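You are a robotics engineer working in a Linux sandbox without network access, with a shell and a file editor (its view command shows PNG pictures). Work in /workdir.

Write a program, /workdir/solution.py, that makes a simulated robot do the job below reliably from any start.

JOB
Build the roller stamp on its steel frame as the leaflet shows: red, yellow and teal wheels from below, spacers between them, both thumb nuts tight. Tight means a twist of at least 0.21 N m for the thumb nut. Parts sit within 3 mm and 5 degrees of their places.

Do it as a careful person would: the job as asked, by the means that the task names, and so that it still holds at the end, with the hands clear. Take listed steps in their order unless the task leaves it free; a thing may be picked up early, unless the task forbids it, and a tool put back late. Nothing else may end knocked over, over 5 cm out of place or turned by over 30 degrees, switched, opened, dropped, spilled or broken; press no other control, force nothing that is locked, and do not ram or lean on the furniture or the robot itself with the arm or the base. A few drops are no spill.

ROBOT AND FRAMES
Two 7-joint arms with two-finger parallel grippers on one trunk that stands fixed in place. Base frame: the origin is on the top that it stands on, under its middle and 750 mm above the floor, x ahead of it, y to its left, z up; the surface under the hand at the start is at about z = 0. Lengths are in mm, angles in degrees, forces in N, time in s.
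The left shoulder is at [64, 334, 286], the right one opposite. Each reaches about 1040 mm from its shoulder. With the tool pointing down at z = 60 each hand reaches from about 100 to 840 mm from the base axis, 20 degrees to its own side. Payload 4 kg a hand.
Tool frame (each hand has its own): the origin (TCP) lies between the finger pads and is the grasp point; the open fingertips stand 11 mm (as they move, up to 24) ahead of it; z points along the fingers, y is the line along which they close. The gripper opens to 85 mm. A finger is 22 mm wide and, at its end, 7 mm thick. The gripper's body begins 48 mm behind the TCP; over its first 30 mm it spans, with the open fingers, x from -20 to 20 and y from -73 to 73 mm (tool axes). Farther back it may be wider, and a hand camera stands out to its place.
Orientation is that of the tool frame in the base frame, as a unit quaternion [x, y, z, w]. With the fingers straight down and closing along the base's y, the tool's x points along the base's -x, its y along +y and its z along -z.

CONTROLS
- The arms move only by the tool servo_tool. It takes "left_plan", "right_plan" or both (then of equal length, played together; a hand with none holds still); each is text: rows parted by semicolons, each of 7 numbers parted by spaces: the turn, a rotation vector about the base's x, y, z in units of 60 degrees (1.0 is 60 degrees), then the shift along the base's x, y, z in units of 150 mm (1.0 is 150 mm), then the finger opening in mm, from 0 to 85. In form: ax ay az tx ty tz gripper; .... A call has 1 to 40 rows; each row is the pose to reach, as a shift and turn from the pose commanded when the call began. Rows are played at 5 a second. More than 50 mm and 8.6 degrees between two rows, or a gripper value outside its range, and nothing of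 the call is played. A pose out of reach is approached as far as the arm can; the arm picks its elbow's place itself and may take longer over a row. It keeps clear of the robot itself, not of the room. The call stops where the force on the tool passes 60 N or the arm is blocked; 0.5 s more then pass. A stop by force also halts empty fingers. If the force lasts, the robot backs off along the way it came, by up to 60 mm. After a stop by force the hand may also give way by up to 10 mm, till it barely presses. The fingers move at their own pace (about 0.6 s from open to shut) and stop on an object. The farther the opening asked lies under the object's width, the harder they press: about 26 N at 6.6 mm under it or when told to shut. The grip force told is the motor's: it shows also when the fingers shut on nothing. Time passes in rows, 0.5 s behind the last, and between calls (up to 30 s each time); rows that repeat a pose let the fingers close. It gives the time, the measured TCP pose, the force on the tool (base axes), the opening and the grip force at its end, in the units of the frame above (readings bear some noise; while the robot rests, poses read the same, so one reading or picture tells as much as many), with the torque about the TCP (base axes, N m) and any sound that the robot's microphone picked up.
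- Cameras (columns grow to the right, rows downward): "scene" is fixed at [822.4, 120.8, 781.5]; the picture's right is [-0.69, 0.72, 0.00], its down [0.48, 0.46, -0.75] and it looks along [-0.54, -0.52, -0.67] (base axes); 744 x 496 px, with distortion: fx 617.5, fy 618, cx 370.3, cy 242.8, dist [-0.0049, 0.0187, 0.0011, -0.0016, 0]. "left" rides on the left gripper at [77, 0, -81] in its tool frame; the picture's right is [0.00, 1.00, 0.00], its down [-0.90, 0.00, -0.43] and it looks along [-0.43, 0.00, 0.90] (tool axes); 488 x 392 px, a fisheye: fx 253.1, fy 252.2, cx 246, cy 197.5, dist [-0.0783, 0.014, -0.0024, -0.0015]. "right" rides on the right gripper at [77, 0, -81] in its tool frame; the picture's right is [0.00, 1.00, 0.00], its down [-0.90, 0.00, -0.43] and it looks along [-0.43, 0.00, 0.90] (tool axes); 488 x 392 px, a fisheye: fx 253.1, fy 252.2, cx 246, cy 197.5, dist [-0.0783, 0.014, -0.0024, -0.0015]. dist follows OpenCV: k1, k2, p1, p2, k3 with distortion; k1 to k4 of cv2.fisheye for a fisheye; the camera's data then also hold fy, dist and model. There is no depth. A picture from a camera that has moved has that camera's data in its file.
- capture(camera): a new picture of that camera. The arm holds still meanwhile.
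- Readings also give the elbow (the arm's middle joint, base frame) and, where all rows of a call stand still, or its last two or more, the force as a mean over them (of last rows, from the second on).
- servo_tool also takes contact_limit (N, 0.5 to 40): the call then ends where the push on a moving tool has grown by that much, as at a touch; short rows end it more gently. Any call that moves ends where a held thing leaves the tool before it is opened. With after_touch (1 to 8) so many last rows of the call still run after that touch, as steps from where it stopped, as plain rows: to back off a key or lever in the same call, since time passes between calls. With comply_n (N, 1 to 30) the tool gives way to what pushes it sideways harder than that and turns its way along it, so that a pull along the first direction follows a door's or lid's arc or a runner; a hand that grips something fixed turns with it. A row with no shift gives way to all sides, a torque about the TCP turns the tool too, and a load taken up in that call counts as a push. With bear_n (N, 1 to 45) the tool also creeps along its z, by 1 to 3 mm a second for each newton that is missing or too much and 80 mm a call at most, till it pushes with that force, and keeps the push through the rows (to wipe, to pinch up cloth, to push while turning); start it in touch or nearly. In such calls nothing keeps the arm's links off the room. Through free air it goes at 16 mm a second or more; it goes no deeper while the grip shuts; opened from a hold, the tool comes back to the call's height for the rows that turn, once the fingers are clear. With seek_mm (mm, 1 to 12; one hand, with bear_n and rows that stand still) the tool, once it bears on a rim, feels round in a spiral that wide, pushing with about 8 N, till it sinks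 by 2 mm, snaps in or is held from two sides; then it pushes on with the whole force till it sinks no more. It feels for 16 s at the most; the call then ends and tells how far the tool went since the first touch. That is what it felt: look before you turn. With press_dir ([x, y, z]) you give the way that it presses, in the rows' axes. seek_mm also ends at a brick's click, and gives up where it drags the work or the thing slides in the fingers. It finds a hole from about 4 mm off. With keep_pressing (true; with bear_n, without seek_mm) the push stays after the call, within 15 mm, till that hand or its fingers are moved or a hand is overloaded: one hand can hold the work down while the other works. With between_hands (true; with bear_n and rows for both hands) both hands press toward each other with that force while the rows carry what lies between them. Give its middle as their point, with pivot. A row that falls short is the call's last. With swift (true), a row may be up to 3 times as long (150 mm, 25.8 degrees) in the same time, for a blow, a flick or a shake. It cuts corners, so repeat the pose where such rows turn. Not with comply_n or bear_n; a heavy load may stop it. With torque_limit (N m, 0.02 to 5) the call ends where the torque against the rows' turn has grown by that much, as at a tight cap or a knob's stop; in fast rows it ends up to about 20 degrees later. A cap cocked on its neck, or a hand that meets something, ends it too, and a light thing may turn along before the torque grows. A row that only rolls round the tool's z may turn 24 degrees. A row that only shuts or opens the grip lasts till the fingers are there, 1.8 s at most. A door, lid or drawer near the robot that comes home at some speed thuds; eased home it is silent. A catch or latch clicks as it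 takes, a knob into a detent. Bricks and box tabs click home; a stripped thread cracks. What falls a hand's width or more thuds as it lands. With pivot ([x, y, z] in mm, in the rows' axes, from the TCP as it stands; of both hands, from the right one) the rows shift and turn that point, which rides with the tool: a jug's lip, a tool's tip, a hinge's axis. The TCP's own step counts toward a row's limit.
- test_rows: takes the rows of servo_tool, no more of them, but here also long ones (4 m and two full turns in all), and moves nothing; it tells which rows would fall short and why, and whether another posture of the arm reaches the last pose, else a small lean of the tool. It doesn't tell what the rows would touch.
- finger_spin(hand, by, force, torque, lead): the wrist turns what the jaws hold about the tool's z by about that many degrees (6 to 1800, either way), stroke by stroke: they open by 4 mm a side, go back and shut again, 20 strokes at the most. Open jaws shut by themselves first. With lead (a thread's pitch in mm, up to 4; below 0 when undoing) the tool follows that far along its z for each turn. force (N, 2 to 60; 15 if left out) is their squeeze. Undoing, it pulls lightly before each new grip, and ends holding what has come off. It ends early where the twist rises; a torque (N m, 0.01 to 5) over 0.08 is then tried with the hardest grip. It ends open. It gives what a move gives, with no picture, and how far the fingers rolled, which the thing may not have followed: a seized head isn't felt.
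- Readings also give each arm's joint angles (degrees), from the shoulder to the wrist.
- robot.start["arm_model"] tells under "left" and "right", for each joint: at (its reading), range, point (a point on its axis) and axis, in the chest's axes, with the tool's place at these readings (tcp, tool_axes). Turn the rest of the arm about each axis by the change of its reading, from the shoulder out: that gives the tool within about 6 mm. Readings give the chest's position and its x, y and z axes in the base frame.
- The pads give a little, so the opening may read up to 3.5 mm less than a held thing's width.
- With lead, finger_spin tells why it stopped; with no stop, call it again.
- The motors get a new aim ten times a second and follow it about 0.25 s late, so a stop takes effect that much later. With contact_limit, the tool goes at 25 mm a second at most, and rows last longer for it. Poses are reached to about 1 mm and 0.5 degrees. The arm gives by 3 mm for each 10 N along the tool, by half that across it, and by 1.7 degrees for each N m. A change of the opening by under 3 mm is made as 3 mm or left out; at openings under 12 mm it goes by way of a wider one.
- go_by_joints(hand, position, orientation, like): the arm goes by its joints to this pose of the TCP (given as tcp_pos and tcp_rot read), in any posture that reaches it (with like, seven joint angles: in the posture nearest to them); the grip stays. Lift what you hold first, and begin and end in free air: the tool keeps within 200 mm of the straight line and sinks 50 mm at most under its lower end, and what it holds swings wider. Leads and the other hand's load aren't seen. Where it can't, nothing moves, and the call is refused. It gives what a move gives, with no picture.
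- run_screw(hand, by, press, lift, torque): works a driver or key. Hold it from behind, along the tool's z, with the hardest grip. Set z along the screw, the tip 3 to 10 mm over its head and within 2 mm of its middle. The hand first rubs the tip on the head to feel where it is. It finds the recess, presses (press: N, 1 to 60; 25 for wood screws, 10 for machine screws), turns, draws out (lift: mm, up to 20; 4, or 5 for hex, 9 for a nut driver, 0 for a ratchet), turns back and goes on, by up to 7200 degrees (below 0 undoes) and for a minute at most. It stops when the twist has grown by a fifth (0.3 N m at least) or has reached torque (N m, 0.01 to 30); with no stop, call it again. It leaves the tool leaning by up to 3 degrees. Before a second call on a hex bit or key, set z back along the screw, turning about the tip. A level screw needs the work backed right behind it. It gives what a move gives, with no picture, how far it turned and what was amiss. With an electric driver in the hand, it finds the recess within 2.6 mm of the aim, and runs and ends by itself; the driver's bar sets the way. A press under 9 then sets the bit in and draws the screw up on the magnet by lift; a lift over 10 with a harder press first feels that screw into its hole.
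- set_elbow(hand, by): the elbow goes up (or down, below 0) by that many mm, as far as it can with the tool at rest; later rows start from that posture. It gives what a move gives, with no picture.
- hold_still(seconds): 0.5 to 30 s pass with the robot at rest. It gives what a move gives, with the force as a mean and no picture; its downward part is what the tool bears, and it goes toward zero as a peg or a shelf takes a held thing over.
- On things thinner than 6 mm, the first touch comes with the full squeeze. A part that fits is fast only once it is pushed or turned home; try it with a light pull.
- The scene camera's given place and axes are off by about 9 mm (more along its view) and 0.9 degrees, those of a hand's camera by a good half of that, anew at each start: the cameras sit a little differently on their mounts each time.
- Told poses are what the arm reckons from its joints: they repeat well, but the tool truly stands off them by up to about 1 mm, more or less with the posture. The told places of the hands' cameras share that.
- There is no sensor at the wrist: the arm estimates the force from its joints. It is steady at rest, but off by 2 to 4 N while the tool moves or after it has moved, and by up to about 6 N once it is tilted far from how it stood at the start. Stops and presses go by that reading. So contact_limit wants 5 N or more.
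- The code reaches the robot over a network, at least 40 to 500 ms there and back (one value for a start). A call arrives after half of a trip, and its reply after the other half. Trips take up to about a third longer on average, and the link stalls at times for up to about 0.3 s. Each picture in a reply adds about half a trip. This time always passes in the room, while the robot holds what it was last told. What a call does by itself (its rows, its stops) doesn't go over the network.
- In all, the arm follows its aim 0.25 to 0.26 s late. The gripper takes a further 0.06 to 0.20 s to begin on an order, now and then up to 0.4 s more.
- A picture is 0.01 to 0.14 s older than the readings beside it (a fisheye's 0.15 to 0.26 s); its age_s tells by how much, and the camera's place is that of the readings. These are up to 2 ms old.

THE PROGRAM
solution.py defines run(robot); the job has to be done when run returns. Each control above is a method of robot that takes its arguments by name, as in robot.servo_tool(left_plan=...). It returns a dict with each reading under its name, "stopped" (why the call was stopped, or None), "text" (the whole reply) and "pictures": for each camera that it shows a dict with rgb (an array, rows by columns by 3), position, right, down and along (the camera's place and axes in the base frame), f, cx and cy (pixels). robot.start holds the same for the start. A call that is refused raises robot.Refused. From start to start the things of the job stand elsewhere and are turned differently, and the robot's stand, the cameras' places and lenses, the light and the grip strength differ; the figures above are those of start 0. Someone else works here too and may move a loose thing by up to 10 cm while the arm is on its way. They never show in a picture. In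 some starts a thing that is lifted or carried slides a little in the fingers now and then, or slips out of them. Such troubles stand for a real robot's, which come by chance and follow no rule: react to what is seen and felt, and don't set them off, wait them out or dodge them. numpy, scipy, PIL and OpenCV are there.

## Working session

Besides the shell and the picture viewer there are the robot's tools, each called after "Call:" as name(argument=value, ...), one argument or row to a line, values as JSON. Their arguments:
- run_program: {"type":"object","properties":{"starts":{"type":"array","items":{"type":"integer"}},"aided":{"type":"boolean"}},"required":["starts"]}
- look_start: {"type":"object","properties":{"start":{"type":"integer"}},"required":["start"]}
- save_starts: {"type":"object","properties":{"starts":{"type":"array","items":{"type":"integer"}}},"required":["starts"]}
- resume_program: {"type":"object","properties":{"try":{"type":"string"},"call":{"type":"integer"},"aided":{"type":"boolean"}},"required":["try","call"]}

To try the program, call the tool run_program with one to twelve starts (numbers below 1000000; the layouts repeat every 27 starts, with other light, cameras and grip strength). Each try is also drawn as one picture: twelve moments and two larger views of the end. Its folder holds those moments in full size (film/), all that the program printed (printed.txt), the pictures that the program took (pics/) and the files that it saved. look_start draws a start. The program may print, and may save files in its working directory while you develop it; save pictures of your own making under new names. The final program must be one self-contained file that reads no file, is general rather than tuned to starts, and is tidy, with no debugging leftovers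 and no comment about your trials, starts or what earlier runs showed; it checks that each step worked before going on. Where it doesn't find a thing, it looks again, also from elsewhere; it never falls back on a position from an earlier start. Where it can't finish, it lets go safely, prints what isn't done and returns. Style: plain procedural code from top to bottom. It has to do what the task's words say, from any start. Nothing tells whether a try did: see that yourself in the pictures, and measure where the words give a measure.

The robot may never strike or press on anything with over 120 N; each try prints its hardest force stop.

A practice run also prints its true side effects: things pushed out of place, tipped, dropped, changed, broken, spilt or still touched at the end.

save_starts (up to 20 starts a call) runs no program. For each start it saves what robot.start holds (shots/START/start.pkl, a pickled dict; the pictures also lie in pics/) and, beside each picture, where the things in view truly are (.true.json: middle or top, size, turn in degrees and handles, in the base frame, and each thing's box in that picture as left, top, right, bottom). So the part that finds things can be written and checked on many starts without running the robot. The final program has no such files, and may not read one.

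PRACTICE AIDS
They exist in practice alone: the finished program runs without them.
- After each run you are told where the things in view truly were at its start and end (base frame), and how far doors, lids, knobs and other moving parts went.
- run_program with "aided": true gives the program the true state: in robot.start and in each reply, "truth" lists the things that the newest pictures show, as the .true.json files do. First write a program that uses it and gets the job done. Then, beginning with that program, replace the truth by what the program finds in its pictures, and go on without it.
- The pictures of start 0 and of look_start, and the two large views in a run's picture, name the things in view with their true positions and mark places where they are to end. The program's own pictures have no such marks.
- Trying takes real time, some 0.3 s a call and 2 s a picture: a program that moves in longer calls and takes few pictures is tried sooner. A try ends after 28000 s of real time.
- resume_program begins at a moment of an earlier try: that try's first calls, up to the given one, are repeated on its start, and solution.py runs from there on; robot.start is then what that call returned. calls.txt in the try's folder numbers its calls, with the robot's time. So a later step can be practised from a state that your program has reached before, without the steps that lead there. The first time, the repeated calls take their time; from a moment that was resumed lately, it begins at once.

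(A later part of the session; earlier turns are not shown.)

Call:
run_program(
  starts=[0,2,4,8,11,12,13,16],
  aided=true,
)

```text
start 0: the program ran to its end; ended at 805 s after 466 calls; force stops 0; side effects: none; picture: runs/024_start0/film.png
truly, at the start (base frame, mm): roller frame middle [168.0, -327.0, 39.0], turned 84.0 degrees; red pattern wheel middle [224.0, -563.0, 14.0], turned -7.0 degrees; yellow pattern wheel middle [150.0, -674.0, 14.0], turned 68.0 degrees; teal pattern wheel middle [238.0, -662.0, 14.0], turned 18.0 degrees; spacer middle [327.0, -668.0, 13.0], turned -82.0 degrees; spacer middle [319.0, -607.0, 13.0], turned -82.0 degrees; ink roller middle [329.0, -562.0, 35.0], turned 26.0 degrees; roller handle middle [257.0, -232.0, 27.0], turned -97.0 degrees; cheek plate middle [145.0, -95.0, 20.0], turned 92.0 degrees; thumb nut middle [315.0, -128.0, 15.0], turned -88.0 degrees; thumb nut middle [318.0, -29.0, 15.0], turned 2.0 degrees; wheel board middle [231.0, -613.0, 4.0], turned 98.0 degrees; leaflet middle [-63.0, -690.0, 133.0], turned 84.0 degrees; blue pattern wheel middle [137.0, -575.0, 14.0], turned 18.0 degrees; handle board middle [225.0, -91.0, 9.0], turned 92.0 degrees
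truly, at the end (base frame, mm): roller frame middle [332.0, -336.0, 39.0], turned 83.0 degrees; red pattern wheel middle [325.0, -390.0, 11.0], turned -92.0 degrees; yellow pattern wheel middle [325.0, -389.0, 32.0], turned 0.0 degrees; teal pattern wheel middle [325.0, -389.0, 53.0], turned -81.0 degrees; ink roller middle [330.0, -350.0, 32.0], turned 17.0 degrees; roller handle middle [344.0, -256.0, 32.0], turned 80.0 degrees; cheek plate middle [332.0, -337.0, 62.0], turned 82.0 degrees; thumb nut middle [339.0, -279.0, 80.0], turned 149.0 degrees; thumb nut middle [325.0, -390.0, 80.0], turned 105.0 degrees; square printing block middle [300.0, 425.0, 23.0], turned -86.0 degrees; violet fabric ink bottle middle [230.0, 428.0, 31.0], turned 80.0 degrees; wheel board middle [231.0, -613.0, 4.0], turned 98.0 degrees; blue pattern wheel middle [137.0, -575.0, 14.0], turned 18.0 degrees; round printing block middle [160.0, 430.0, 23.0], turned -90.0 degrees; leaflet middle [-63.0, -690.0, 133.0], turned 84.0 degrees; napkin middle [159.0, 188.0, 20.0], its own corners [[187.0, 268.0, 0.0], [286.0, 162.0, 0.0], [122.0, 57.0, 0.0], [19.0, 144.0, 0.0]], 36% lying open
The roller stamp is built and both thumb nuts are tight.

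start 2: the program ran to its end; ended at 766 s after 410 calls; force stops 0; side effects: none; picture: runs/024_start2/film.png
truly, at the start (base frame, mm): roller frame middle [228.0, -360.0, 39.0], turned 101.0 degrees; red pattern wheel middle [199.0, -607.0, 14.0], turned -142.0 degrees; yellow pattern wheel middle [133.0, -704.0, 14.0], turned 68.0 degrees; teal pattern wheel middle [220.0, -692.0, 14.0], turned 18.0 degrees; spacer middle [297.0, -678.0, 13.0], turned -113.0 degrees; spacer middle [301.0, -636.0, 13.0], turned -82.0 degrees; ink roller middle [291.0, -568.0, 35.0], turned -82.0 degrees; roller handle middle [94.0, -189.0, 27.0], turned 95.0 degrees; cheek plate middle [142.0, -88.0, 20.0], turned 88.0 degrees; thumb nut middle [290.0, -129.0, 15.0], turned 72.0 degrees; thumb nut middle [311.0, -52.0, 15.0], turned -92.0 degrees; blue pattern wheel middle [119.0, -605.0, 14.0], turned 18.0 degrees; wheel board middle [213.0, -642.0, 4.0], turned 98.0 degrees; leaflet middle [-125.0, -606.0, 133.0], turned 98.0 degrees; handle board middle [222.0, -90.0, 9.0], turned 88.0 degrees
truly, at the end (base frame, mm): roller frame middle [325.0, -344.0, 39.0], turned 91.0 degrees; red pattern wheel middle [325.0, -398.0, 11.0], turned 8.0 degrees; yellow pattern wheel middle [326.0, -397.0, 32.0], turned 144.0 degrees; teal pattern wheel middle [326.0, -397.0, 53.0], turned 63.0 degrees; ink roller middle [325.0, -357.0, 32.0], turned -21.0 degrees; roller handle middle [324.0, -263.0, 32.0], turned 90.0 degrees; cheek plate middle [325.0, -344.0, 62.0], turned 91.0 degrees; thumb nut middle [324.0, -286.0, 80.0], turned 58.0 degrees; thumb nut middle [325.0, -398.0, 80.0], turned 13.0 degrees; ink dauber middle [367.0, 430.0, 26.0],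 turned -90.0 degrees; square printing block middle [300.0, 425.0, 23.0], turned -86.0 degrees; wheel board middle [213.0, -642.0, 4.0], turned 98.0 degrees; violet fabric ink bottle middle [230.0, 428.0, 31.0], turned 80.0 degrees; blue pattern wheel middle [119.0, -605.0, 14.0], turned 18.0 degrees; round printing block middle [160.0, 430.0, 23.0], turned -90.0 degrees; green fabric ink bottle middle [92.0, 425.0, 31.0], turned 80.0 degrees
The roller stamp is built and both thumb nuts are tight.

start 4: the program ran to its end; ended at 680 s after 461 calls; force stops 0; side effects: none; picture: runs/024_start4/film.png
truly, at the start (base frame, mm): roller frame middle [160.0, -346.0, 39.0], turned 87.0 degrees; red pattern wheel middle [229.0, -588.0, 14.0], turned 1.0 degrees; yellow pattern wheel middle [164.0, -690.0, 14.0], turned 123.0 degrees; teal pattern wheel middle [257.0, -684.0, 14.0], turned 26.0 degrees; spacer middle [338.0, -661.0, 13.0], turned 75.0 degrees; spacer middle [329.0, -618.0, 13.0], turned -74.0 degrees; ink roller middle [317.0, -563.0, 35.0], turned 141.0 degrees; roller handle middle [260.0, -118.0, 35.0], turned 74.0 degrees; cheek plate middle [179.0, -94.0, 20.0], turned 74.0 degrees; thumb nut middle [329.0, -179.0, 15.0], turned -106.0 degrees; thumb nut middle [351.0, -102.0, 15.0], turned -106.0 degrees; wheel board middle [243.0, -636.0, 4.0], turned 106.0 degrees; handle board middle [255.0, -116.0, 9.0], turned 74.0 degrees; blue pattern wheel middle [144.0, -613.0, 14.0], turned 26.0 degrees
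truly, at the end (base frame, mm): roller frame middle [328.0, -370.0, 39.0], turned 91.0 degrees; red pattern wheel middle [328.0, -425.0, 11.0], turned -43.0 degrees; yellow pattern wheel middle [329.0, -424.0, 32.0], turned -130.0 degrees; teal pattern wheel middle [329.0, -425.0, 53.0], turned 151.0 degrees; roller handle middle [326.0, -289.0, 32.0], turned 91.0 degrees; cheek plate middle [327.0, -370.0, 62.0], turned 91.0 degrees; thumb nut middle [327.0, -312.0, 80.0], turned 143.0 degrees; thumb nut middle [328.0, -424.0, 80.0], turned -121.0 degrees; wheel board middle [243.0, -636.0, 4.0], turned 106.0 degrees; blue pattern wheel middle [144.0, -613.0, 14.0], turned 26.0 degrees; napkin middle [159.0, 188.0, 20.0], its own corners [[187.0, 268.0, 0.0], [286.0, 162.0, 0.0], [122.0, 57.0, 0.0], [19.0, 144.0, 0.0]], 36% lying open; leaflet middle [-127.0, -693.0, 133.0], turned 98.0 degrees
Trying again: the frame did not stay where it was put
Trying again: the hand met something on its way to the spacer
Trying again: a part slipped out of the fingers
Trying again: a part slipped out of the fingers
The roller stamp is built and both thumb nuts are tight.

start 8: the program ran to its end; ended at 703 s after 435 calls; force stops 0; side effects: none; picture: runs/024_start8/film.png
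truly, at the start (base frame, mm): roller frame middle [195.0, -349.0, 39.0], turned 87.0 degrees; red pattern wheel middle [238.0, -550.0, 14.0], turned -6.0 degrees; yellow pattern wheel middle [166.0, -663.0, 14.0], turned 69.0 degrees; teal pattern wheel middle [253.0, -649.0, 14.0], turned 19.0 degrees; spacer middle [343.0, -653.0, 13.0], turned -81.0 degrees; spacer middle [333.0, -592.0, 13.0], turned -81.0 degrees; ink roller middle [316.0, -539.0, 35.0], turned 130.0 degrees; roller handle middle [81.0, -186.0, 14.0], turned -98.0 degrees; cheek plate middle [181.0, -81.0, 20.0], turned 84.0 degrees; thumb nut middle [335.0, -129.0, 15.0], turned -117.0 degrees; thumb nut middle [352.0, -59.0, 15.0], turned -96.0 degrees; blue pattern wheel middle [151.0, -564.0, 14.0], turned 19.0 degrees; wheel board middle [246.0, -600.0, 4.0], turned 99.0 degrees; handle board middle [260.0, -89.0, 9.0], turned 84.0 degrees; leaflet middle [-136.0, -622.0, 133.0], turned 80.0 degrees
truly, at the end (base frame, mm): roller frame middle [324.0, -343.0, 39.0], turned 92.0 degrees; red pattern wheel middle [326.0, -397.0, 11.0], turned 99.0 degrees; yellow pattern wheel middle [326.0, -397.0, 32.0], turned 12.0 degrees; teal pattern wheel middle [326.0, -396.0, 53.0], turned 81.0 degrees; ink roller middle [325.0, -357.0, 32.0], turned 86.0 degrees; roller handle middle [321.0, -263.0, 32.0], turned 92.0 degrees; cheek plate middle [324.0, -343.0, 62.0], turned 92.0 degrees; thumb nut middle [322.0, -285.0, 80.0], turned -130.0 degrees; thumb nut middle [326.0, -397.0, 80.0], turned 70.0 degrees; wheel board middle [246.0, -600.0, 4.0], turned 99.0 degrees; blue pattern wheel middle [151.0, -564.0, 14.0], turned 19.0 degrees; napkin middle [159.0, 188.0, 20.0], its own corners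 [[187.0, 268.0, 0.0], [286.0, 162.0, 0.0], [122.0, 57.0, 0.0], [19.0, 144.0, 0.0]], 36% lying open; leaflet middle [-136.0, -622.0, 133.0], turned 80.0 degrees
The roller stamp is built and both thumb nuts are tight.

start 11: the program ran to its end; ended at 703 s after 395 calls; force stops 0; side effects: none; picture: runs/024_start11/film.png
truly, at the start (base frame, mm): roller frame middle [187.0, -309.0, 39.0], turned 62.0 degrees; red pattern wheel middle [262.0, -575.0, 14.0], turned -42.0 degrees; yellow pattern wheel middle [137.0, -623.0, 14.0], turned 33.0 degrees; teal pattern wheel middle [216.0, -664.0, 14.0], turned -17.0 degrees; spacer middle [265.0, -730.0, 13.0], turned 170.0 degrees; spacer middle [314.0, -665.0, 13.0], turned -117.0 degrees; ink roller middle [345.0, -605.0, 35.0], turned -117.0 degrees; roller handle middle [304.0, -226.0, 26.0], turned -70.0 degrees; cheek plate middle [182.0, -91.0, 20.0], turned 97.0 degrees; thumb nut middle [353.0, -111.0, 15.0], turned -83.0 degrees; thumb nut middle [344.0, -31.0, 15.0], turned -83.0 degrees; leaflet middle [-136.0, -687.0, 133.0], turned 90.0 degrees; wheel board middle [239.0, -619.0, 4.0], turned 63.0 degrees; blue pattern wheel middle [183.0, -534.0, 14.0], turned -17.0 degrees; handle board middle [261.0, -81.0, 9.0], turned 97.0 degrees
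truly, at the end (base frame, mm): roller frame middle [325.0, -341.0, 39.0], turned 90.0 degrees; red pattern wheel middle [325.0, -395.0, 11.0], turned -176.0 degrees; yellow pattern wheel middle [325.0, -395.0, 32.0], turned 153.0 degrees; teal pattern wheel middle [325.0, -395.0, 53.0], turned -48.0 degrees; roller handle middle [326.0, -261.0, 32.0], turned 90.0 degrees; cheek plate middle [325.0, -342.0, 62.0], turned 90.0 degrees; thumb nut middle [325.0, -283.0, 80.0], turned -99.0 degrees; thumb nut middle [325.0, -395.0, 80.0], turned -8.0 degrees; square printing block middle [300.0, 425.0, 23.0], turned -86.0 degrees; wheel board middle [239.0, -619.0, 4.0], turned 63.0 degrees; blue pattern wheel middle [183.0, -534.0, 14.0], turned -17.0 degrees; napkin middle [159.0, 188.0, 20.0], its own corners [[187.0, 268.0, 0.0], [286.0, 162.0, 0.0], [122.0, 57.0, 0.0], [19.0, 144.0, 0.0]], 36% lying open; leaflet middle [-136.0, -687.0, 133.0], turned 90.0 degrees
The roller stamp is built and both thumb nuts are tight.

start 12: the program ran to its end; ended at 656 s after 414 calls; force stops 0; side effects: none; picture: runs/024_start12/film.png
truly, at the start (base frame, mm): roller frame middle [183.0, -345.0, 39.0], turned 81.0 degrees; red pattern wheel middle [265.0, -587.0, 14.0], turned -9.0 degrees; yellow pattern wheel middle [187.0, -695.0, 14.0], turned 66.0 degrees; teal pattern wheel middle [284.0, -698.0, 14.0], turned -166.0 degrees; spacer middle [359.0, -703.0, 13.0], turned -145.0 degrees; spacer middle [355.0, -652.0, 13.0], turned -140.0 degrees; ink roller middle [351.0, -567.0, 35.0], turned -84.0 degrees; roller handle middle [141.0, -232.0, 14.0], turned -175.0 degrees; cheek plate middle [160.0, -84.0, 20.0], turned 87.0 degrees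; thumb nut middle [325.0, -132.0, 15.0], turned -93.0 degrees; thumb nut middle [324.0, -37.0, 15.0], turned 67.0 degrees; blue pattern wheel middle [177.0, -596.0, 14.0], turned 16.0 degrees; wheel board middle [270.0, -637.0, 4.0], turned 96.0 degrees; leaflet middle [-103.0, -670.0, 133.0], turned 89.0 degrees; handle board middle [239.0, -88.0, 9.0], turned 87.0 degrees
truly, at the end (base frame, mm): roller frame middle [330.0, -341.0, 39.0], turned 95.0 degrees; red pattern wheel middle [334.0, -395.0, 11.0], turned -106.0 degrees; yellow pattern wheel middle [334.0, -396.0, 32.0], turned 146.0 degrees; teal pattern wheel middle [334.0, -396.0, 53.0], turned 49.0 degrees; ink roller middle [330.0, -355.0, 32.0], turned 162.0 degrees; roller handle middle [323.0, -261.0, 32.0], turned 95.0 degrees; cheek plate middle [330.0, -342.0, 62.0], turned 95.0 degrees; thumb nut middle [324.0, -283.0, 80.0], turned -108.0 degrees; thumb nut middle [334.0, -395.0, 80.0], turned 132.0 degrees; ink dauber middle [367.0, 430.0, 26.0], turned -90.0 degrees; square printing block middle [300.0, 425.0, 23.0], turned -86.0 degrees; wheel board middle [270.0, -637.0, 4.0], turned 96.0 degrees; violet fabric ink bottle middle [230.0, 428.0, 31.0], turned 80.0 degrees; blue pattern wheel middle [178.0, -596.0, 14.0], turned 16.0 degrees; round printing block middle [160.0, 430.0, 23.0], turned -90.0 degrees; green fabric ink bottle middle [92.0, 425.0, 31.0], turned 80.0 degrees
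The roller stamp is built and both thumb nuts are tight.

start 13: the program ran to its end; ended at 775 s after 430 calls; force stops 0; side effects: none; picture: runs/024_start13/film.png
truly, at the start (base frame, mm): roller frame middle [197.0, -385.0, 39.0], turned 112.0 degrees; red pattern wheel middle [186.0, -549.0, 14.0], turned -12.0 degrees; yellow pattern wheel middle [105.0, -654.0, 14.0], turned 63.0 degrees; teal pattern wheel middle [193.0, -649.0, 14.0], turned 13.0 degrees; spacer middle [281.0, -661.0, 13.0], turned -87.0 degrees; spacer middle [288.0, -616.0, 13.0], turned -76.0 degrees; ink roller middle [274.0, -532.0, 35.0], turned -87.0 degrees; roller handle middle [94.0, -40.0, 27.0], turned 89.0 degrees; cheek plate middle [182.0, -138.0, 20.0], turned 99.0 degrees; thumb nut middle [354.0, -152.0, 15.0], turned -81.0 degrees; thumb nut middle [342.0, -73.0, 15.0], turned -81.0 degrees; blue pattern wheel middle [99.0, -554.0, 14.0], turned 13.0 degrees; leaflet middle [-179.0, -592.0, 133.0], turned 89.0 degrees; wheel board middle [190.0, -599.0, 4.0], turned 93.0 degrees; handle board middle [261.0, -126.0, 9.0], turned 99.0 degrees
truly, at the end (base frame, mm): roller frame middle [326.0, -339.0, 39.0], turned 91.0 degrees; red pattern wheel middle [326.0, -393.0, 11.0], turned 35.0 degrees; yellow pattern wheel middle [326.0, -393.0, 32.0], turned 140.0 degrees; teal pattern wheel middle [326.0, -393.0, 53.0], turned 91.0 degrees; ink roller middle [326.0, -353.0, 32.0], turned 71.0 degrees; roller handle middle [325.0, -259.0, 32.0], turned 92.0 degrees; cheek plate middle [392.0, -350.0, 6.0], turned 75.0 degrees; thumb nut middle [354.0, -152.0, 15.0], turned -81.0 degrees; thumb nut middle [342.0, -73.0, 15.0], turned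 -81.0 degrees; ink dauber middle [367.0, 430.0, 26.0], turned -90.0 degrees; square printing block middle [300.0, 425.0, 23.0], turned -86.0 degrees; violet fabric ink bottle middle [230.0, 428.0, 31.0], turned 80.0 degrees; wheel board middle [190.0, -599.0, 4.0], turned 93.0 degrees; round printing block middle [160.0, 430.0, 23.0], turned -90.0 degrees; blue pattern wheel middle [99.0, -554.0, 14.0], turned 13.0 degrees; green fabric ink bottle middle [92.0, 425.0, 31.0], turned 80.0 degrees
Trying again: a part slipped out of the fingers
Trying again: no hand can take the cheek plate
Trying again: no hand can take the cheek plate
Trying again: no hand can take the cheek plate
Trying again: no hand can take the cheek plate
Trying again: no hand can take the cheek plate
Trying again: no hand can take the cheek plate
Trying again: no hand can take the cheek plate
Trying again: no hand can take the cheek plate
Trying again: no hand can take the cheek plate
Trying again: no hand can take the cheek plate
Trying again: no hand can take the cheek plate
Trying again: no hand can take the cheek plate
Trying again: no hand can take the cheek plate
Giving up, as it keeps going wrong. Not done: put on the cheek plate, put on the thumb nut, put on the thumb nut, tighten the thumb nuts

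start 16: the program ran to its end; ended at 580 s after 383 calls; force stops 0; side effects: none; picture: runs/024_start16/film.png
truly, at the start (base frame, mm): roller frame middle [243.0, -330.0, 39.0], turned 135.0 degrees; red pattern wheel middle [219.0, -511.0, 14.0], turned -20.0 degrees; yellow pattern wheel middle [123.0, -603.0, 14.0], turned 55.0 degrees; teal pattern wheel middle [210.0, -610.0, 14.0], turned 5.0 degrees; spacer middle [296.0, -636.0, 13.0], turned -95.0 degrees; spacer middle [302.0, -574.0, 13.0], turned -95.0 degrees; ink roller middle [308.0, -507.0, 35.0], turned -95.0 degrees; roller handle middle [318.0, -223.0, 14.0], turned 2.0 degrees; cheek plate middle [186.0, -88.0, 20.0], turned 95.0 degrees; thumb nut middle [357.0, -113.0, 15.0], turned -85.0 degrees; thumb nut middle [349.0, -44.0, 15.0], turned -111.0 degrees; wheel board middle [215.0, -561.0, 4.0], turned 85.0 degrees; handle board middle [266.0, -81.0, 9.0], turned 95.0 degrees; blue pattern wheel middle [132.0, -503.0, 14.0], turned 5.0 degrees; leaflet middle [-135.0, -580.0, 133.0], turned 93.0 degrees
truly, at the end (base frame, mm): roller frame middle [330.0, -342.0, 39.0], turned 93.0 degrees; red pattern wheel middle [334.0, -395.0, 11.0], turned 28.0 degrees; yellow pattern wheel middle [333.0, -395.0, 32.0], turned 163.0 degrees; teal pattern wheel middle [333.0, -395.0, 53.0], turned 98.0 degrees; spacer middle [333.0, -396.0, 21.0], turned 132.0 degrees; ink roller middle [331.0, -355.0, 32.0], turned 43.0 degrees; roller handle middle [324.0, -261.0, 32.0], turned 94.0 degrees; cheek plate middle [330.0, -342.0, 62.0], turned 94.0 degrees; thumb nut middle [327.0, -284.0, 80.0], turned 23.0 degrees; thumb nut middle [333.0, -396.0, 80.0], turned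 -165.0 degrees; square printing block middle [300.0, 425.0, 23.0], turned -86.0 degrees; wheel board middle [215.0, -561.0, 4.0], turned 85.0 degrees; blue pattern wheel middle [132.0, -503.0, 14.0], turned 5.0 degrees; napkin middle [159.0, 188.0, 20.0], its own corners [[187.0, 268.0, 0.0], [286.0, 162.0, 0.0], [122.0, 57.0, 0.0], [19.0, 144.0, 0.0]], 36% lying open
The roller stamp is built and both thumb nuts are tight.
```

```bash
cd /workdir; ls; ls runs | tail -20; wc -l parts/*.py; cat dev/lg dev/mk dev/res
```

```text
dev
parts
pics
runs
shots
solution.py
start0
018_start21
018_start25
018_start5
019_start9
020_start9
021_start3
021_start9
022_start1
022_start10
022_start4
022_start5
023_start1
024_start0
024_start11
024_start12
024_start13
024_start16
024_start2
024_start4
024_start8
  164 parts/1_geo.py
  161 parts/2_shapes.py
  178 parts/3_fit.py
  240 parts/4_find.py
  259 parts/5_move.py
  186 parts/6_plan.py
  340 parts/7_job.py
 1528 total
#!/bin/bash
# dev/lg run [from] [to] : compact log
awk -v a=${2:-0} -v b=${3:-99999} '$1+0>=a && $1+0<=b' runs/$1/log.txt | grep -v "follow True [3-9]" | sed -e 's/ stopped in row \([0-9]*\) ([a-z]* hand): touch.*/ touch \1/; s/  */ /g; s/ dyaw 0.0//; s/ tilt 0\/0//; s/ tilt 0.0//; s/\[ /[/g; s/ Q \[[^]]*\]//; s/servo_tool //; s/contact_limit/cl/' | cut -c1-${4:-170}
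#!/bin/bash
cd /workdir; cat parts/*.py > solution.py
[ "$1" = final ] || cat dev/tail.py >> solution.py
[ "$1" = fast ] && echo "tighten_nuts = lambda: True" >> solution.py
python3 -m pyflakes solution.py 2>/dev/null | grep -v redefinition; python3 -c "import ast;ast.parse(open('/workdir/solution.py').read())"; cat parts/*.py | awk 'length>120{print "long line", NR, length}'
#!/usr/bin/env python3
import sys,base64,zlib,os
os.system('/workdir/dev/mk')
open('/workdir/solution.py','a').write('\n_CALL = %d\n_RESUME = %r\n'%(int(sys.argv[2]),base64.b64encode(zlib.compress(open('/workdir/runs/%s/state_%03d.pkl'%(sys.argv[1],int(sys.argv[2])),'rb').read())).decode()))
```

```bash
cd /workdir; cat parts/1_geo.py parts/2_shapes.py
```

```text
"""Builds the roller stamp: red, yellow and teal wheels with spacers between them on the axle, the ink
roller, the handle, the cheek plate and two thumb nuts. Lengths are in mm and angles in degrees."""
from collections import Counter
from functools import lru_cache
from itertools import takewhile

import cv2
import numpy as np
from scipy.ndimage import binary_fill_holes
from scipy.spatial.transform import Rotation

UP = np.array([0.0, 0.0, 1.0])


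# ---------------------------------------------------------------- poses, as 4 x 4 matrices

def pose_of(place=(0, 0, 0), turn=(0, 0, 0)):
    pose = np.eye(4)
    pose[:3, :3] = cv2.Rodrigues(np.radians(np.array(turn, float)))[0]
    pose[:3, 3] = place
    return pose


def level(x, y, z, yaw=0.0):
    return pose_of((x, y, z), (0, 0, yaw))


def shifted(pose, by):
    moved = pose.copy()
    moved[:3, 3] += by
    return moved


def raised(pose, height):
    return shifted(pose, height * UP)


def turned(pose, turn):
    """The pose turned where it stands, by a rotation vector in the base's axes."""
    moved = pose_of(turn=turn) @ pose
    moved[:3, 3] = pose[:3, 3]
    return moved


def inverse(pose):
    return np.linalg.inv(pose)


def carried(pose, points):
    return np.asarray(points, float) @ pose[:3, :3].T + pose[:3, 3]


def turn_between(first, second):
    return Rotation.from_matrix(second[:3, :3] @ first[:3, :3].T).as_rotvec(degrees=True)


def offset_of(first, second):
    """How far two poses are apart, and by how much they are turned against each other."""
    return np.linalg.norm(second[:3, 3] - first[:3, 3]), np.linalg.norm(turn_between(first, second))


def turn_onto(first, second):
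    """The smallest turn that brings one direction onto another."""
    axis = np.cross(first, second)
    return unit(axis) * np.degrees(np.arctan2(np.linalg.norm(axis), np.dot(first, second)))


def yaw_of(pose):
    return np.degrees(np.arctan2(pose[1, 0], pose[0, 0]))


def tilt_of(pose):
    return np.degrees(np.arccos(min(1, abs(pose[2, 2]))))


def heading(angle):
    return np.array([np.cos(np.radians(angle)), np.sin(np.radians(angle)), 0])


def wrapped(angle):
    return (angle + 180) % 360 - 180


def unit(vectors):
    return vectors / (np.linalg.norm(vectors, axis=-1, keepdims=True) + 1e-12)


def apart(first, second):
    return np.linalg.norm(first[:2, 3] - second[:2, 3])


def grid(*axes):
    return np.stack(np.meshgrid(*axes, indexing='ij'), -1).reshape(-1, len(axes)).astype(float)


def circle(radius, z=0.0, count=16):
    return np.array([radius * heading(angle) + z * UP for angle in np.arange(count) * 360 / count])


# ---------------------------------------------------------------- solids

def box(middle, half):
    return {'round': False, 'pose': pose_of(middle), 'half': np.array(half, float)}


def rod(middle, radius, half, turn=(0, 0, 0)):
    return {'round': True, 'pose': pose_of(middle, turn), 'half': np.array([radius, radius, half], float)}


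def placed(solids, pose):
    return [dict(solid, pose=pose @ solid['pose']) for solid in solids]


def local_to(solid, points):
    return (points - solid['pose'][:3, 3]) @ solid['pose'][:3, :3]


def clearance(points, solids):
    """The least distance of the points from the solids; below 0 where one is inside."""
    least, low, high = 60.0, points.min(0, initial=1e4), points.max(0, initial=-1e4)
    for solid in solids:
        middle, reach = solid['pose'][:3, 3], np.abs(solid['pose'][:3, :3]) @ solid['half']
        if max((low - middle - reach).max(), (middle - reach - high).max()) >= max(least, 0):
            continue
        local = np.abs(local_to(solid, points))
        if solid['round']:
            local[:, :2] = np.hypot(local[:, :1], local[:, 1:2]) * [1, 0] - [0, 1e3]
        out = local - solid['half']
        least = min(least, np.min(np.linalg.norm(np.maximum(out, 0), axis=1) + np.minimum(out.max(1), 0)))
    return least


def hidden(points, eye, solids, shrink=0.15):
    """Which points have one of the solids between them and the eye."""
    if len(points) == 0 or not solids:
        return np.zeros(len(points), bool)
    poses, half = np.array([s['pose'] for s in solids]), np.array([s['half'] for s in solids]) - shrink
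    sights, middles = unit(points - eye), poses[:, :3, 3] - eye
    near = np.max(middles @ sights.T, 1) ** 2 > np.sum(middles ** 2 - half ** 2, 1)
    poses, half, rounds = poses[near], half[near, None], np.array([s['round'] for s in solids])[near, None]
    start = (points - poses[:, None, :3, 3]) @ poses[:, :3, :3]
    way = (eye - points) @ poses[:, :3, :3] + 1e-9
    first, second = (-half - start) / way, (half - start) / way
    enter, leave = np.minimum(first, second), np.maximum(first, second)
    (x, y), (dx, dy) = start.transpose(2, 0, 1)[:2], way.transpose(2, 0, 1)[:2]
    a, b = dx * dx + dy * dy, x * dx + y * dy
    root = np.sqrt(np.maximum(b * b - a * (x * x + y * y - half[..., 0] ** 2), 0))
    enters = np.maximum(np.where(rounds, (-b - root) / a, np.maximum(enter[..., 0], enter[..., 1])), enter[..., 2])
    leaves = np.minimum(np.where(rounds, (-b + root) / a, np.minimum(leave[..., 0], leave[..., 1])), leave[..., 2])
    return np.any(np.maximum(enters, 0) < np.minimum(leaves, 1), 0)


def skin_of(solid, step=7.0):
    """Points on the surface of a solid."""
    spans = [np.linspace(-half, half, int(2 * half / step) + 2) for half in solid['half']]
    if solid['round']:
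        radius = solid['half'][0]
        points = np.concatenate([circle(radius, z, int(6.3 * radius / step) + 4) for z in spans[2]])
    else:
        points = grid(*spans)
        points = points[np.any(np.abs(points) > solid['half'] - 1e-6, 1)]
    return carried(solid['pose'], points)


# ---------------------------------------------------------------- the parts of the kit

AXLE, PIN, DOWEL, STUD = -54.0, -13.5, 26.0, 58.0     # places of the posts along the frame
POST_TOPS = {AXLE: 78.0, PIN: 66.0, DOWEL: 27.5, STUD: 78.0}
BOARD_TOP, RAIL_TOP = 8.0, 17.0
ON_ITS_SIDE = (90, 0, 0)
GREYS, WOOD = (-80, 280), (15, 45, 0.18, 0.6)

# The leaflet's steps: the part, its middle along and above the frame, and the top of the post that it meets first.
STEPS = [('red wheel', AXLE, 11, 78), ('spacer', AXLE, 21.5, 78), ('yellow wheel', AXLE, 32, 78),
         ('spacer', AXLE, 42.5, 78), ('teal wheel', AXLE, 53, 78), ('ink roller', PIN, 31.5, 66),
         ('handle', (DOWEL + STUD) / 2, 32.25, 78), ('cheek plate', 0, 62.5, 78),
         ('thumb nut', STUD, 80, 78), ('thumb nut', AXLE, 80, 78)]
NUT_HOME = 72.3     # the middle of a nut that is screwed down
PITCH, TWIST = 1.25, 0.4        # the nuts' thread, and the twist in N m that leaves them tight with a margin
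KIT = ['red wheel', 'yellow wheel', 'teal wheel', 'blue wheel', 'ink roller', 'cheek plate', 'frame', 'handle',
       'thumb nut', 'thumb nut', 'spacer', 'spacer']


def circle_edge(x, z, radius, facing, rim=False):
    """Rows of point, tangent and the normals of the two faces that meet there."""
    out = circle(1, count=int(max(20, 2.6 * radius)))
    face = np.tile(facing * UP, (len(out), 1))
    return np.stack([out * radius + (x, 0, z), np.cross(UP, out), face, out if rim else face], 1)


def box_edges(solid):
    edges, half, axes = [], solid['half'], np.eye(3)
    for k in np.flatnonzero(half >= 5):
        i, j = (k + 1) % 3, (k + 2) % 3
        for a, b, s in grid((-1, 1), (-1, 1), np.linspace(2 - half[k], half[k] - 2, int(min(half[k] / 1.5, 45)))):
            point = solid['pose'][:3, 3] + s * axes[k] + a * half[i] * axes[i] + b * half[j] * axes[j]
            edges.append([point, axes[k], a * axes[i], b * axes[j]])
    return np.array(edges)


def outline(half=None, circles=()):
    """A face's outline from above: complex points and the squares of their tangents."""
    points, tangents = [], []
    for x, radius in circles:
        out = np.exp(2j * np.pi * np.linspace(0, 1, int(8 * max(radius, 8)), endpoint=False))
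        points.append(x + radius * out)
        tangents.append(-out ** 2)
    for along, across, way in ((*half, 1), (*half[::-1], 1j)) if half else ():
        points.append(way * (grid(np.arange(-along, along, 0.8), (-across, across)) @ [1, 1j]))
        tangents.append(np.full(len(points[-1]), way ** 2))
    return np.concatenate(points), np.concatenate(tangents)


def rest(middle, face, lines, turns=(0,), turn=(0, 0, 0)):
    """A way to lie: heights of the origin and of the outlined face, and the yaws with the same outline."""
    return {'pose': pose_of((0, 0, middle), turn), 'face': face, 'outline': lines, 'turns': turns}


def form(solids, circles=(), spots=np.zeros((0, 3)), colour=(0, 0, 0, 0), rests=(), twins=(np.eye(4),)):
    """Solids and edges of a part, spots with their range of hue and saturation, and the turns that keep its look."""
    return {'solids': solids, 'spots': spots, 'colours': np.tile(colour, (len(spots), 1)), 'rests': rests,
            'edges': np.concatenate([box_edges(s) for s in solids if not s['round']] + list(circles)),
            'skin': np.concatenate([skin_of(solid) for solid in solids]), 'twins': twins, 'round': len(twins) > 2}


def ring_form(radius, half, marks, coloured, colour, hub=0.0):
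    """A round part with circles marked on its faces, the last of which is a hub if it stands out."""
    solids = [rod((0, 0, 0), radius, half - hub)] + [rod((0, 0, 0), marks[-1], half)] * bool(hub)
    circles = [circle_edge(0, s * half, r, s) for r in marks for s in (1, -1)]
    circles += [circle_edge(0, s * (half - hub), radius, s, True) for s in (1, -1)]
    spots = [circle(coloured, s * (half - hub)) for s in (1, -1)]
    rests = [rest(half, 2 * half, outline(circles=[(0, r) for r in (*marks, radius)]))]
    if half > radius:
        spots += [circle(radius, s * half / 2) for s in (1, -1)]
        rests.append(rest(radius, radius, outline((radius, half - hub)), turn=ON_ITS_SIDE))
    twins = [pose_of(turn=(flip, 0, 0)) @ level(0, 0, 0, yaw) for flip in (0, 180) for yaw in range(0, 360, 15)]
    return form(solids, circles, np.concatenate(spots), colour, rests, twins)


def frame_form():
    posts = [rod((x, 0, (top + 4) / 2), 3.85, (top - 6) / 2) for x, top in POST_TOPS.items()]
    circles = [circle_edge(x, z, r, 1) for x, top in POST_TOPS.items() for z, r in ((5, 3.9), (top, 2.9))]
    return form([box((0, 0, 2.5), (71.6, 23.5, 2.5))] + posts, circles, grid(np.linspace(-64, 64, 9), (-15, 15), (5,)),
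                (*GREYS, 0, 0.22), [rest(0, 5, outline((71.6, 23.5)), (0, 180))])


def handle_form():
    grip = [rod((x, 0, 0), radius, half, (0, 90, 0))
            for x, radius, half in ((39, 8.4, 7), (52, 10.6, 6), (78, 12.7, 20), (103, 10.5, 6))]
    circles = [circle_edge(x, s * 27.25, 4.75, s) for x in (-16, 16) for s in (1, -1)]
    spots = [grid((-26, 0, 26), (-8, 8), (-27.25, 27.25)), grid((-20, 0, 20), (-14, 14), (-14, 14))]
    spots += [circle(12.7, x, 8)[:, ::-1] for x in (64, 74, 84, 94)]
    return form([box((0, 0, 0), (32, 14, 27.25))] + grip, circles, np.concatenate(spots), (12, 48, 0.17, 0.8),
                [rest(27.25, 54.5, outline((32, 14), [(-16, 4.75), (16, 4.75)]), (0, 180)),
                 rest(14, 28, outline((32, 27.25)), (0, 180), ON_ITS_SIDE)], [np.eye(4), pose_of(turn=(180, 0, 0))])


def plate_form():
    circles = [circle_edge(x, s * 3, 4.85, s) for x in (AXLE, PIN, STUD) for s in (1, -1)]
    return form([box((0, 0, 0), (72, 24, 3))], circles, grid((-66, -34, 4, 22, 40), (-12, 0, 12), (-3, 3)),
                (*GREYS, 0, 0.26), [rest(3, 6, outline((72, 24)), (0, 180))])


FORMS = {
    'frame': frame_form(),
    'red wheel': ring_form(26, 6, (4.2, 24.7), 8, (-18, 14, 0.25, 1)),
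    'yellow wheel': ring_form(26, 6, (4.2, 24.7), 8, (37, 62, 0.3, 1)),
    'teal wheel': ring_form(26, 6, (4.2, 24.7), 8, (155, 200, 0.2, 1)),
    'blue wheel': ring_form(26, 6, (4.2, 24.7), 8, (208, 240, 0.22, 1)),
    'spacer': ring_form(12, 4.5, (4.1,), 8, (*GREYS, 0, 0.24)),
    'ink roller': ring_form(13.85, 26.5, (4.2, 8.3), 11.3, (230, 280, 0.25, 1), 1.0),
    'handle': handle_form(),
    'cheek plate': plate_form(),
    'thumb nut': ring_form(14.7, 7, (3.9,), 9.5, (33, 70, 0.2, 1)),
    'board': form([box((0, 0, 0), (105, 135, 4))]),
    'rails': form([box((x, 0, -7.5), (5, 38, 4.5)) for x in (-45, 45)]),
}


def assembly_form(steps):
    """The form of the frame with the parts of these steps on it."""
    whole = frame_form()
    for kind, along, height, _ in steps:
        part, place = FORMS[kind], np.array([along, 0, height])
        whole['solids'] += placed(part['solids'], pose_of(place))
        whole['edges'] = np.concatenate([whole['edges'], part['edges'] + np.outer((1, 0, 0, 0), place)])
        for key, shift in (('skin', place), ('spots', place), ('colours', 0)):
            whole[key] = np.concatenate([whole[key], part[key] + shift])
        if kind == 'cheek plate':
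            whole['rests'][0]['face'] = height + 3
    return whole


# ---------------------------------------------------------------- the robot and its table

SHOULDERS = {'left': np.array([60.0, 330.0, 286.0]), 'right': np.array([60.0, -330.0, 286.0])}
UPPER_ARM, FOREARM, WRIST = 420.8, 314.3, 309.4
COLUMNS = [rod((60, y, 170), 47, 170) for y in (330, -330)] + [rod((0, 0, 30), 56, 30), rod((0, 0, 400), 45, 400)]
RIGHT_ELBOW_ROOM = [rod((60, -335, 430), 56, 90)]       # where the left hand would meet the right upper arm
BENCH = np.array([[20.0, -860.0], [425.0, 90.0]])       # the part of the table that both hands can look over


def finger_reach(opening):
    """How far the fingertips stand ahead of the TCP."""
    return np.sqrt(57.15 ** 2 - (opening / 2 - 6.2) ** 2) - 33.15


def gripper_solids(opening):
    tip, side = finger_reach(opening), opening / 2
    solids = [box((0, 0, -70), (21, 34, 22))]
    for s in (-1, 1):
        solids += [box((0, s * (side + 4), tip - 19), (11, 4, 19)), box((0, s * (side + 9), tip - 24), (9, 5, 12)),
                   box((0, s * (side + 13), tip - 36), (14, 7, 10)),
                   box((0, s * (side + 16), tip - 48), (19.5, 15, 9)),
                   box((0, s * (side / 4 + 38), -66), (19.5, 21, 26))]
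    return solids


@lru_cache(None)
def hand_skin(opening):
    """Points all over the gripper, its camera and the wrist, in the tool's axes."""
    behind = [box((62, 0, -93), (36, 22, 22)), rod((0, 0, -125), 43, 35), rod((0, 0, -240), 48, 80)]
    return np.concatenate([skin_of(solid) for solid in gripper_solids(opening)] + [skin_of(s, 12) for s in behind])
```

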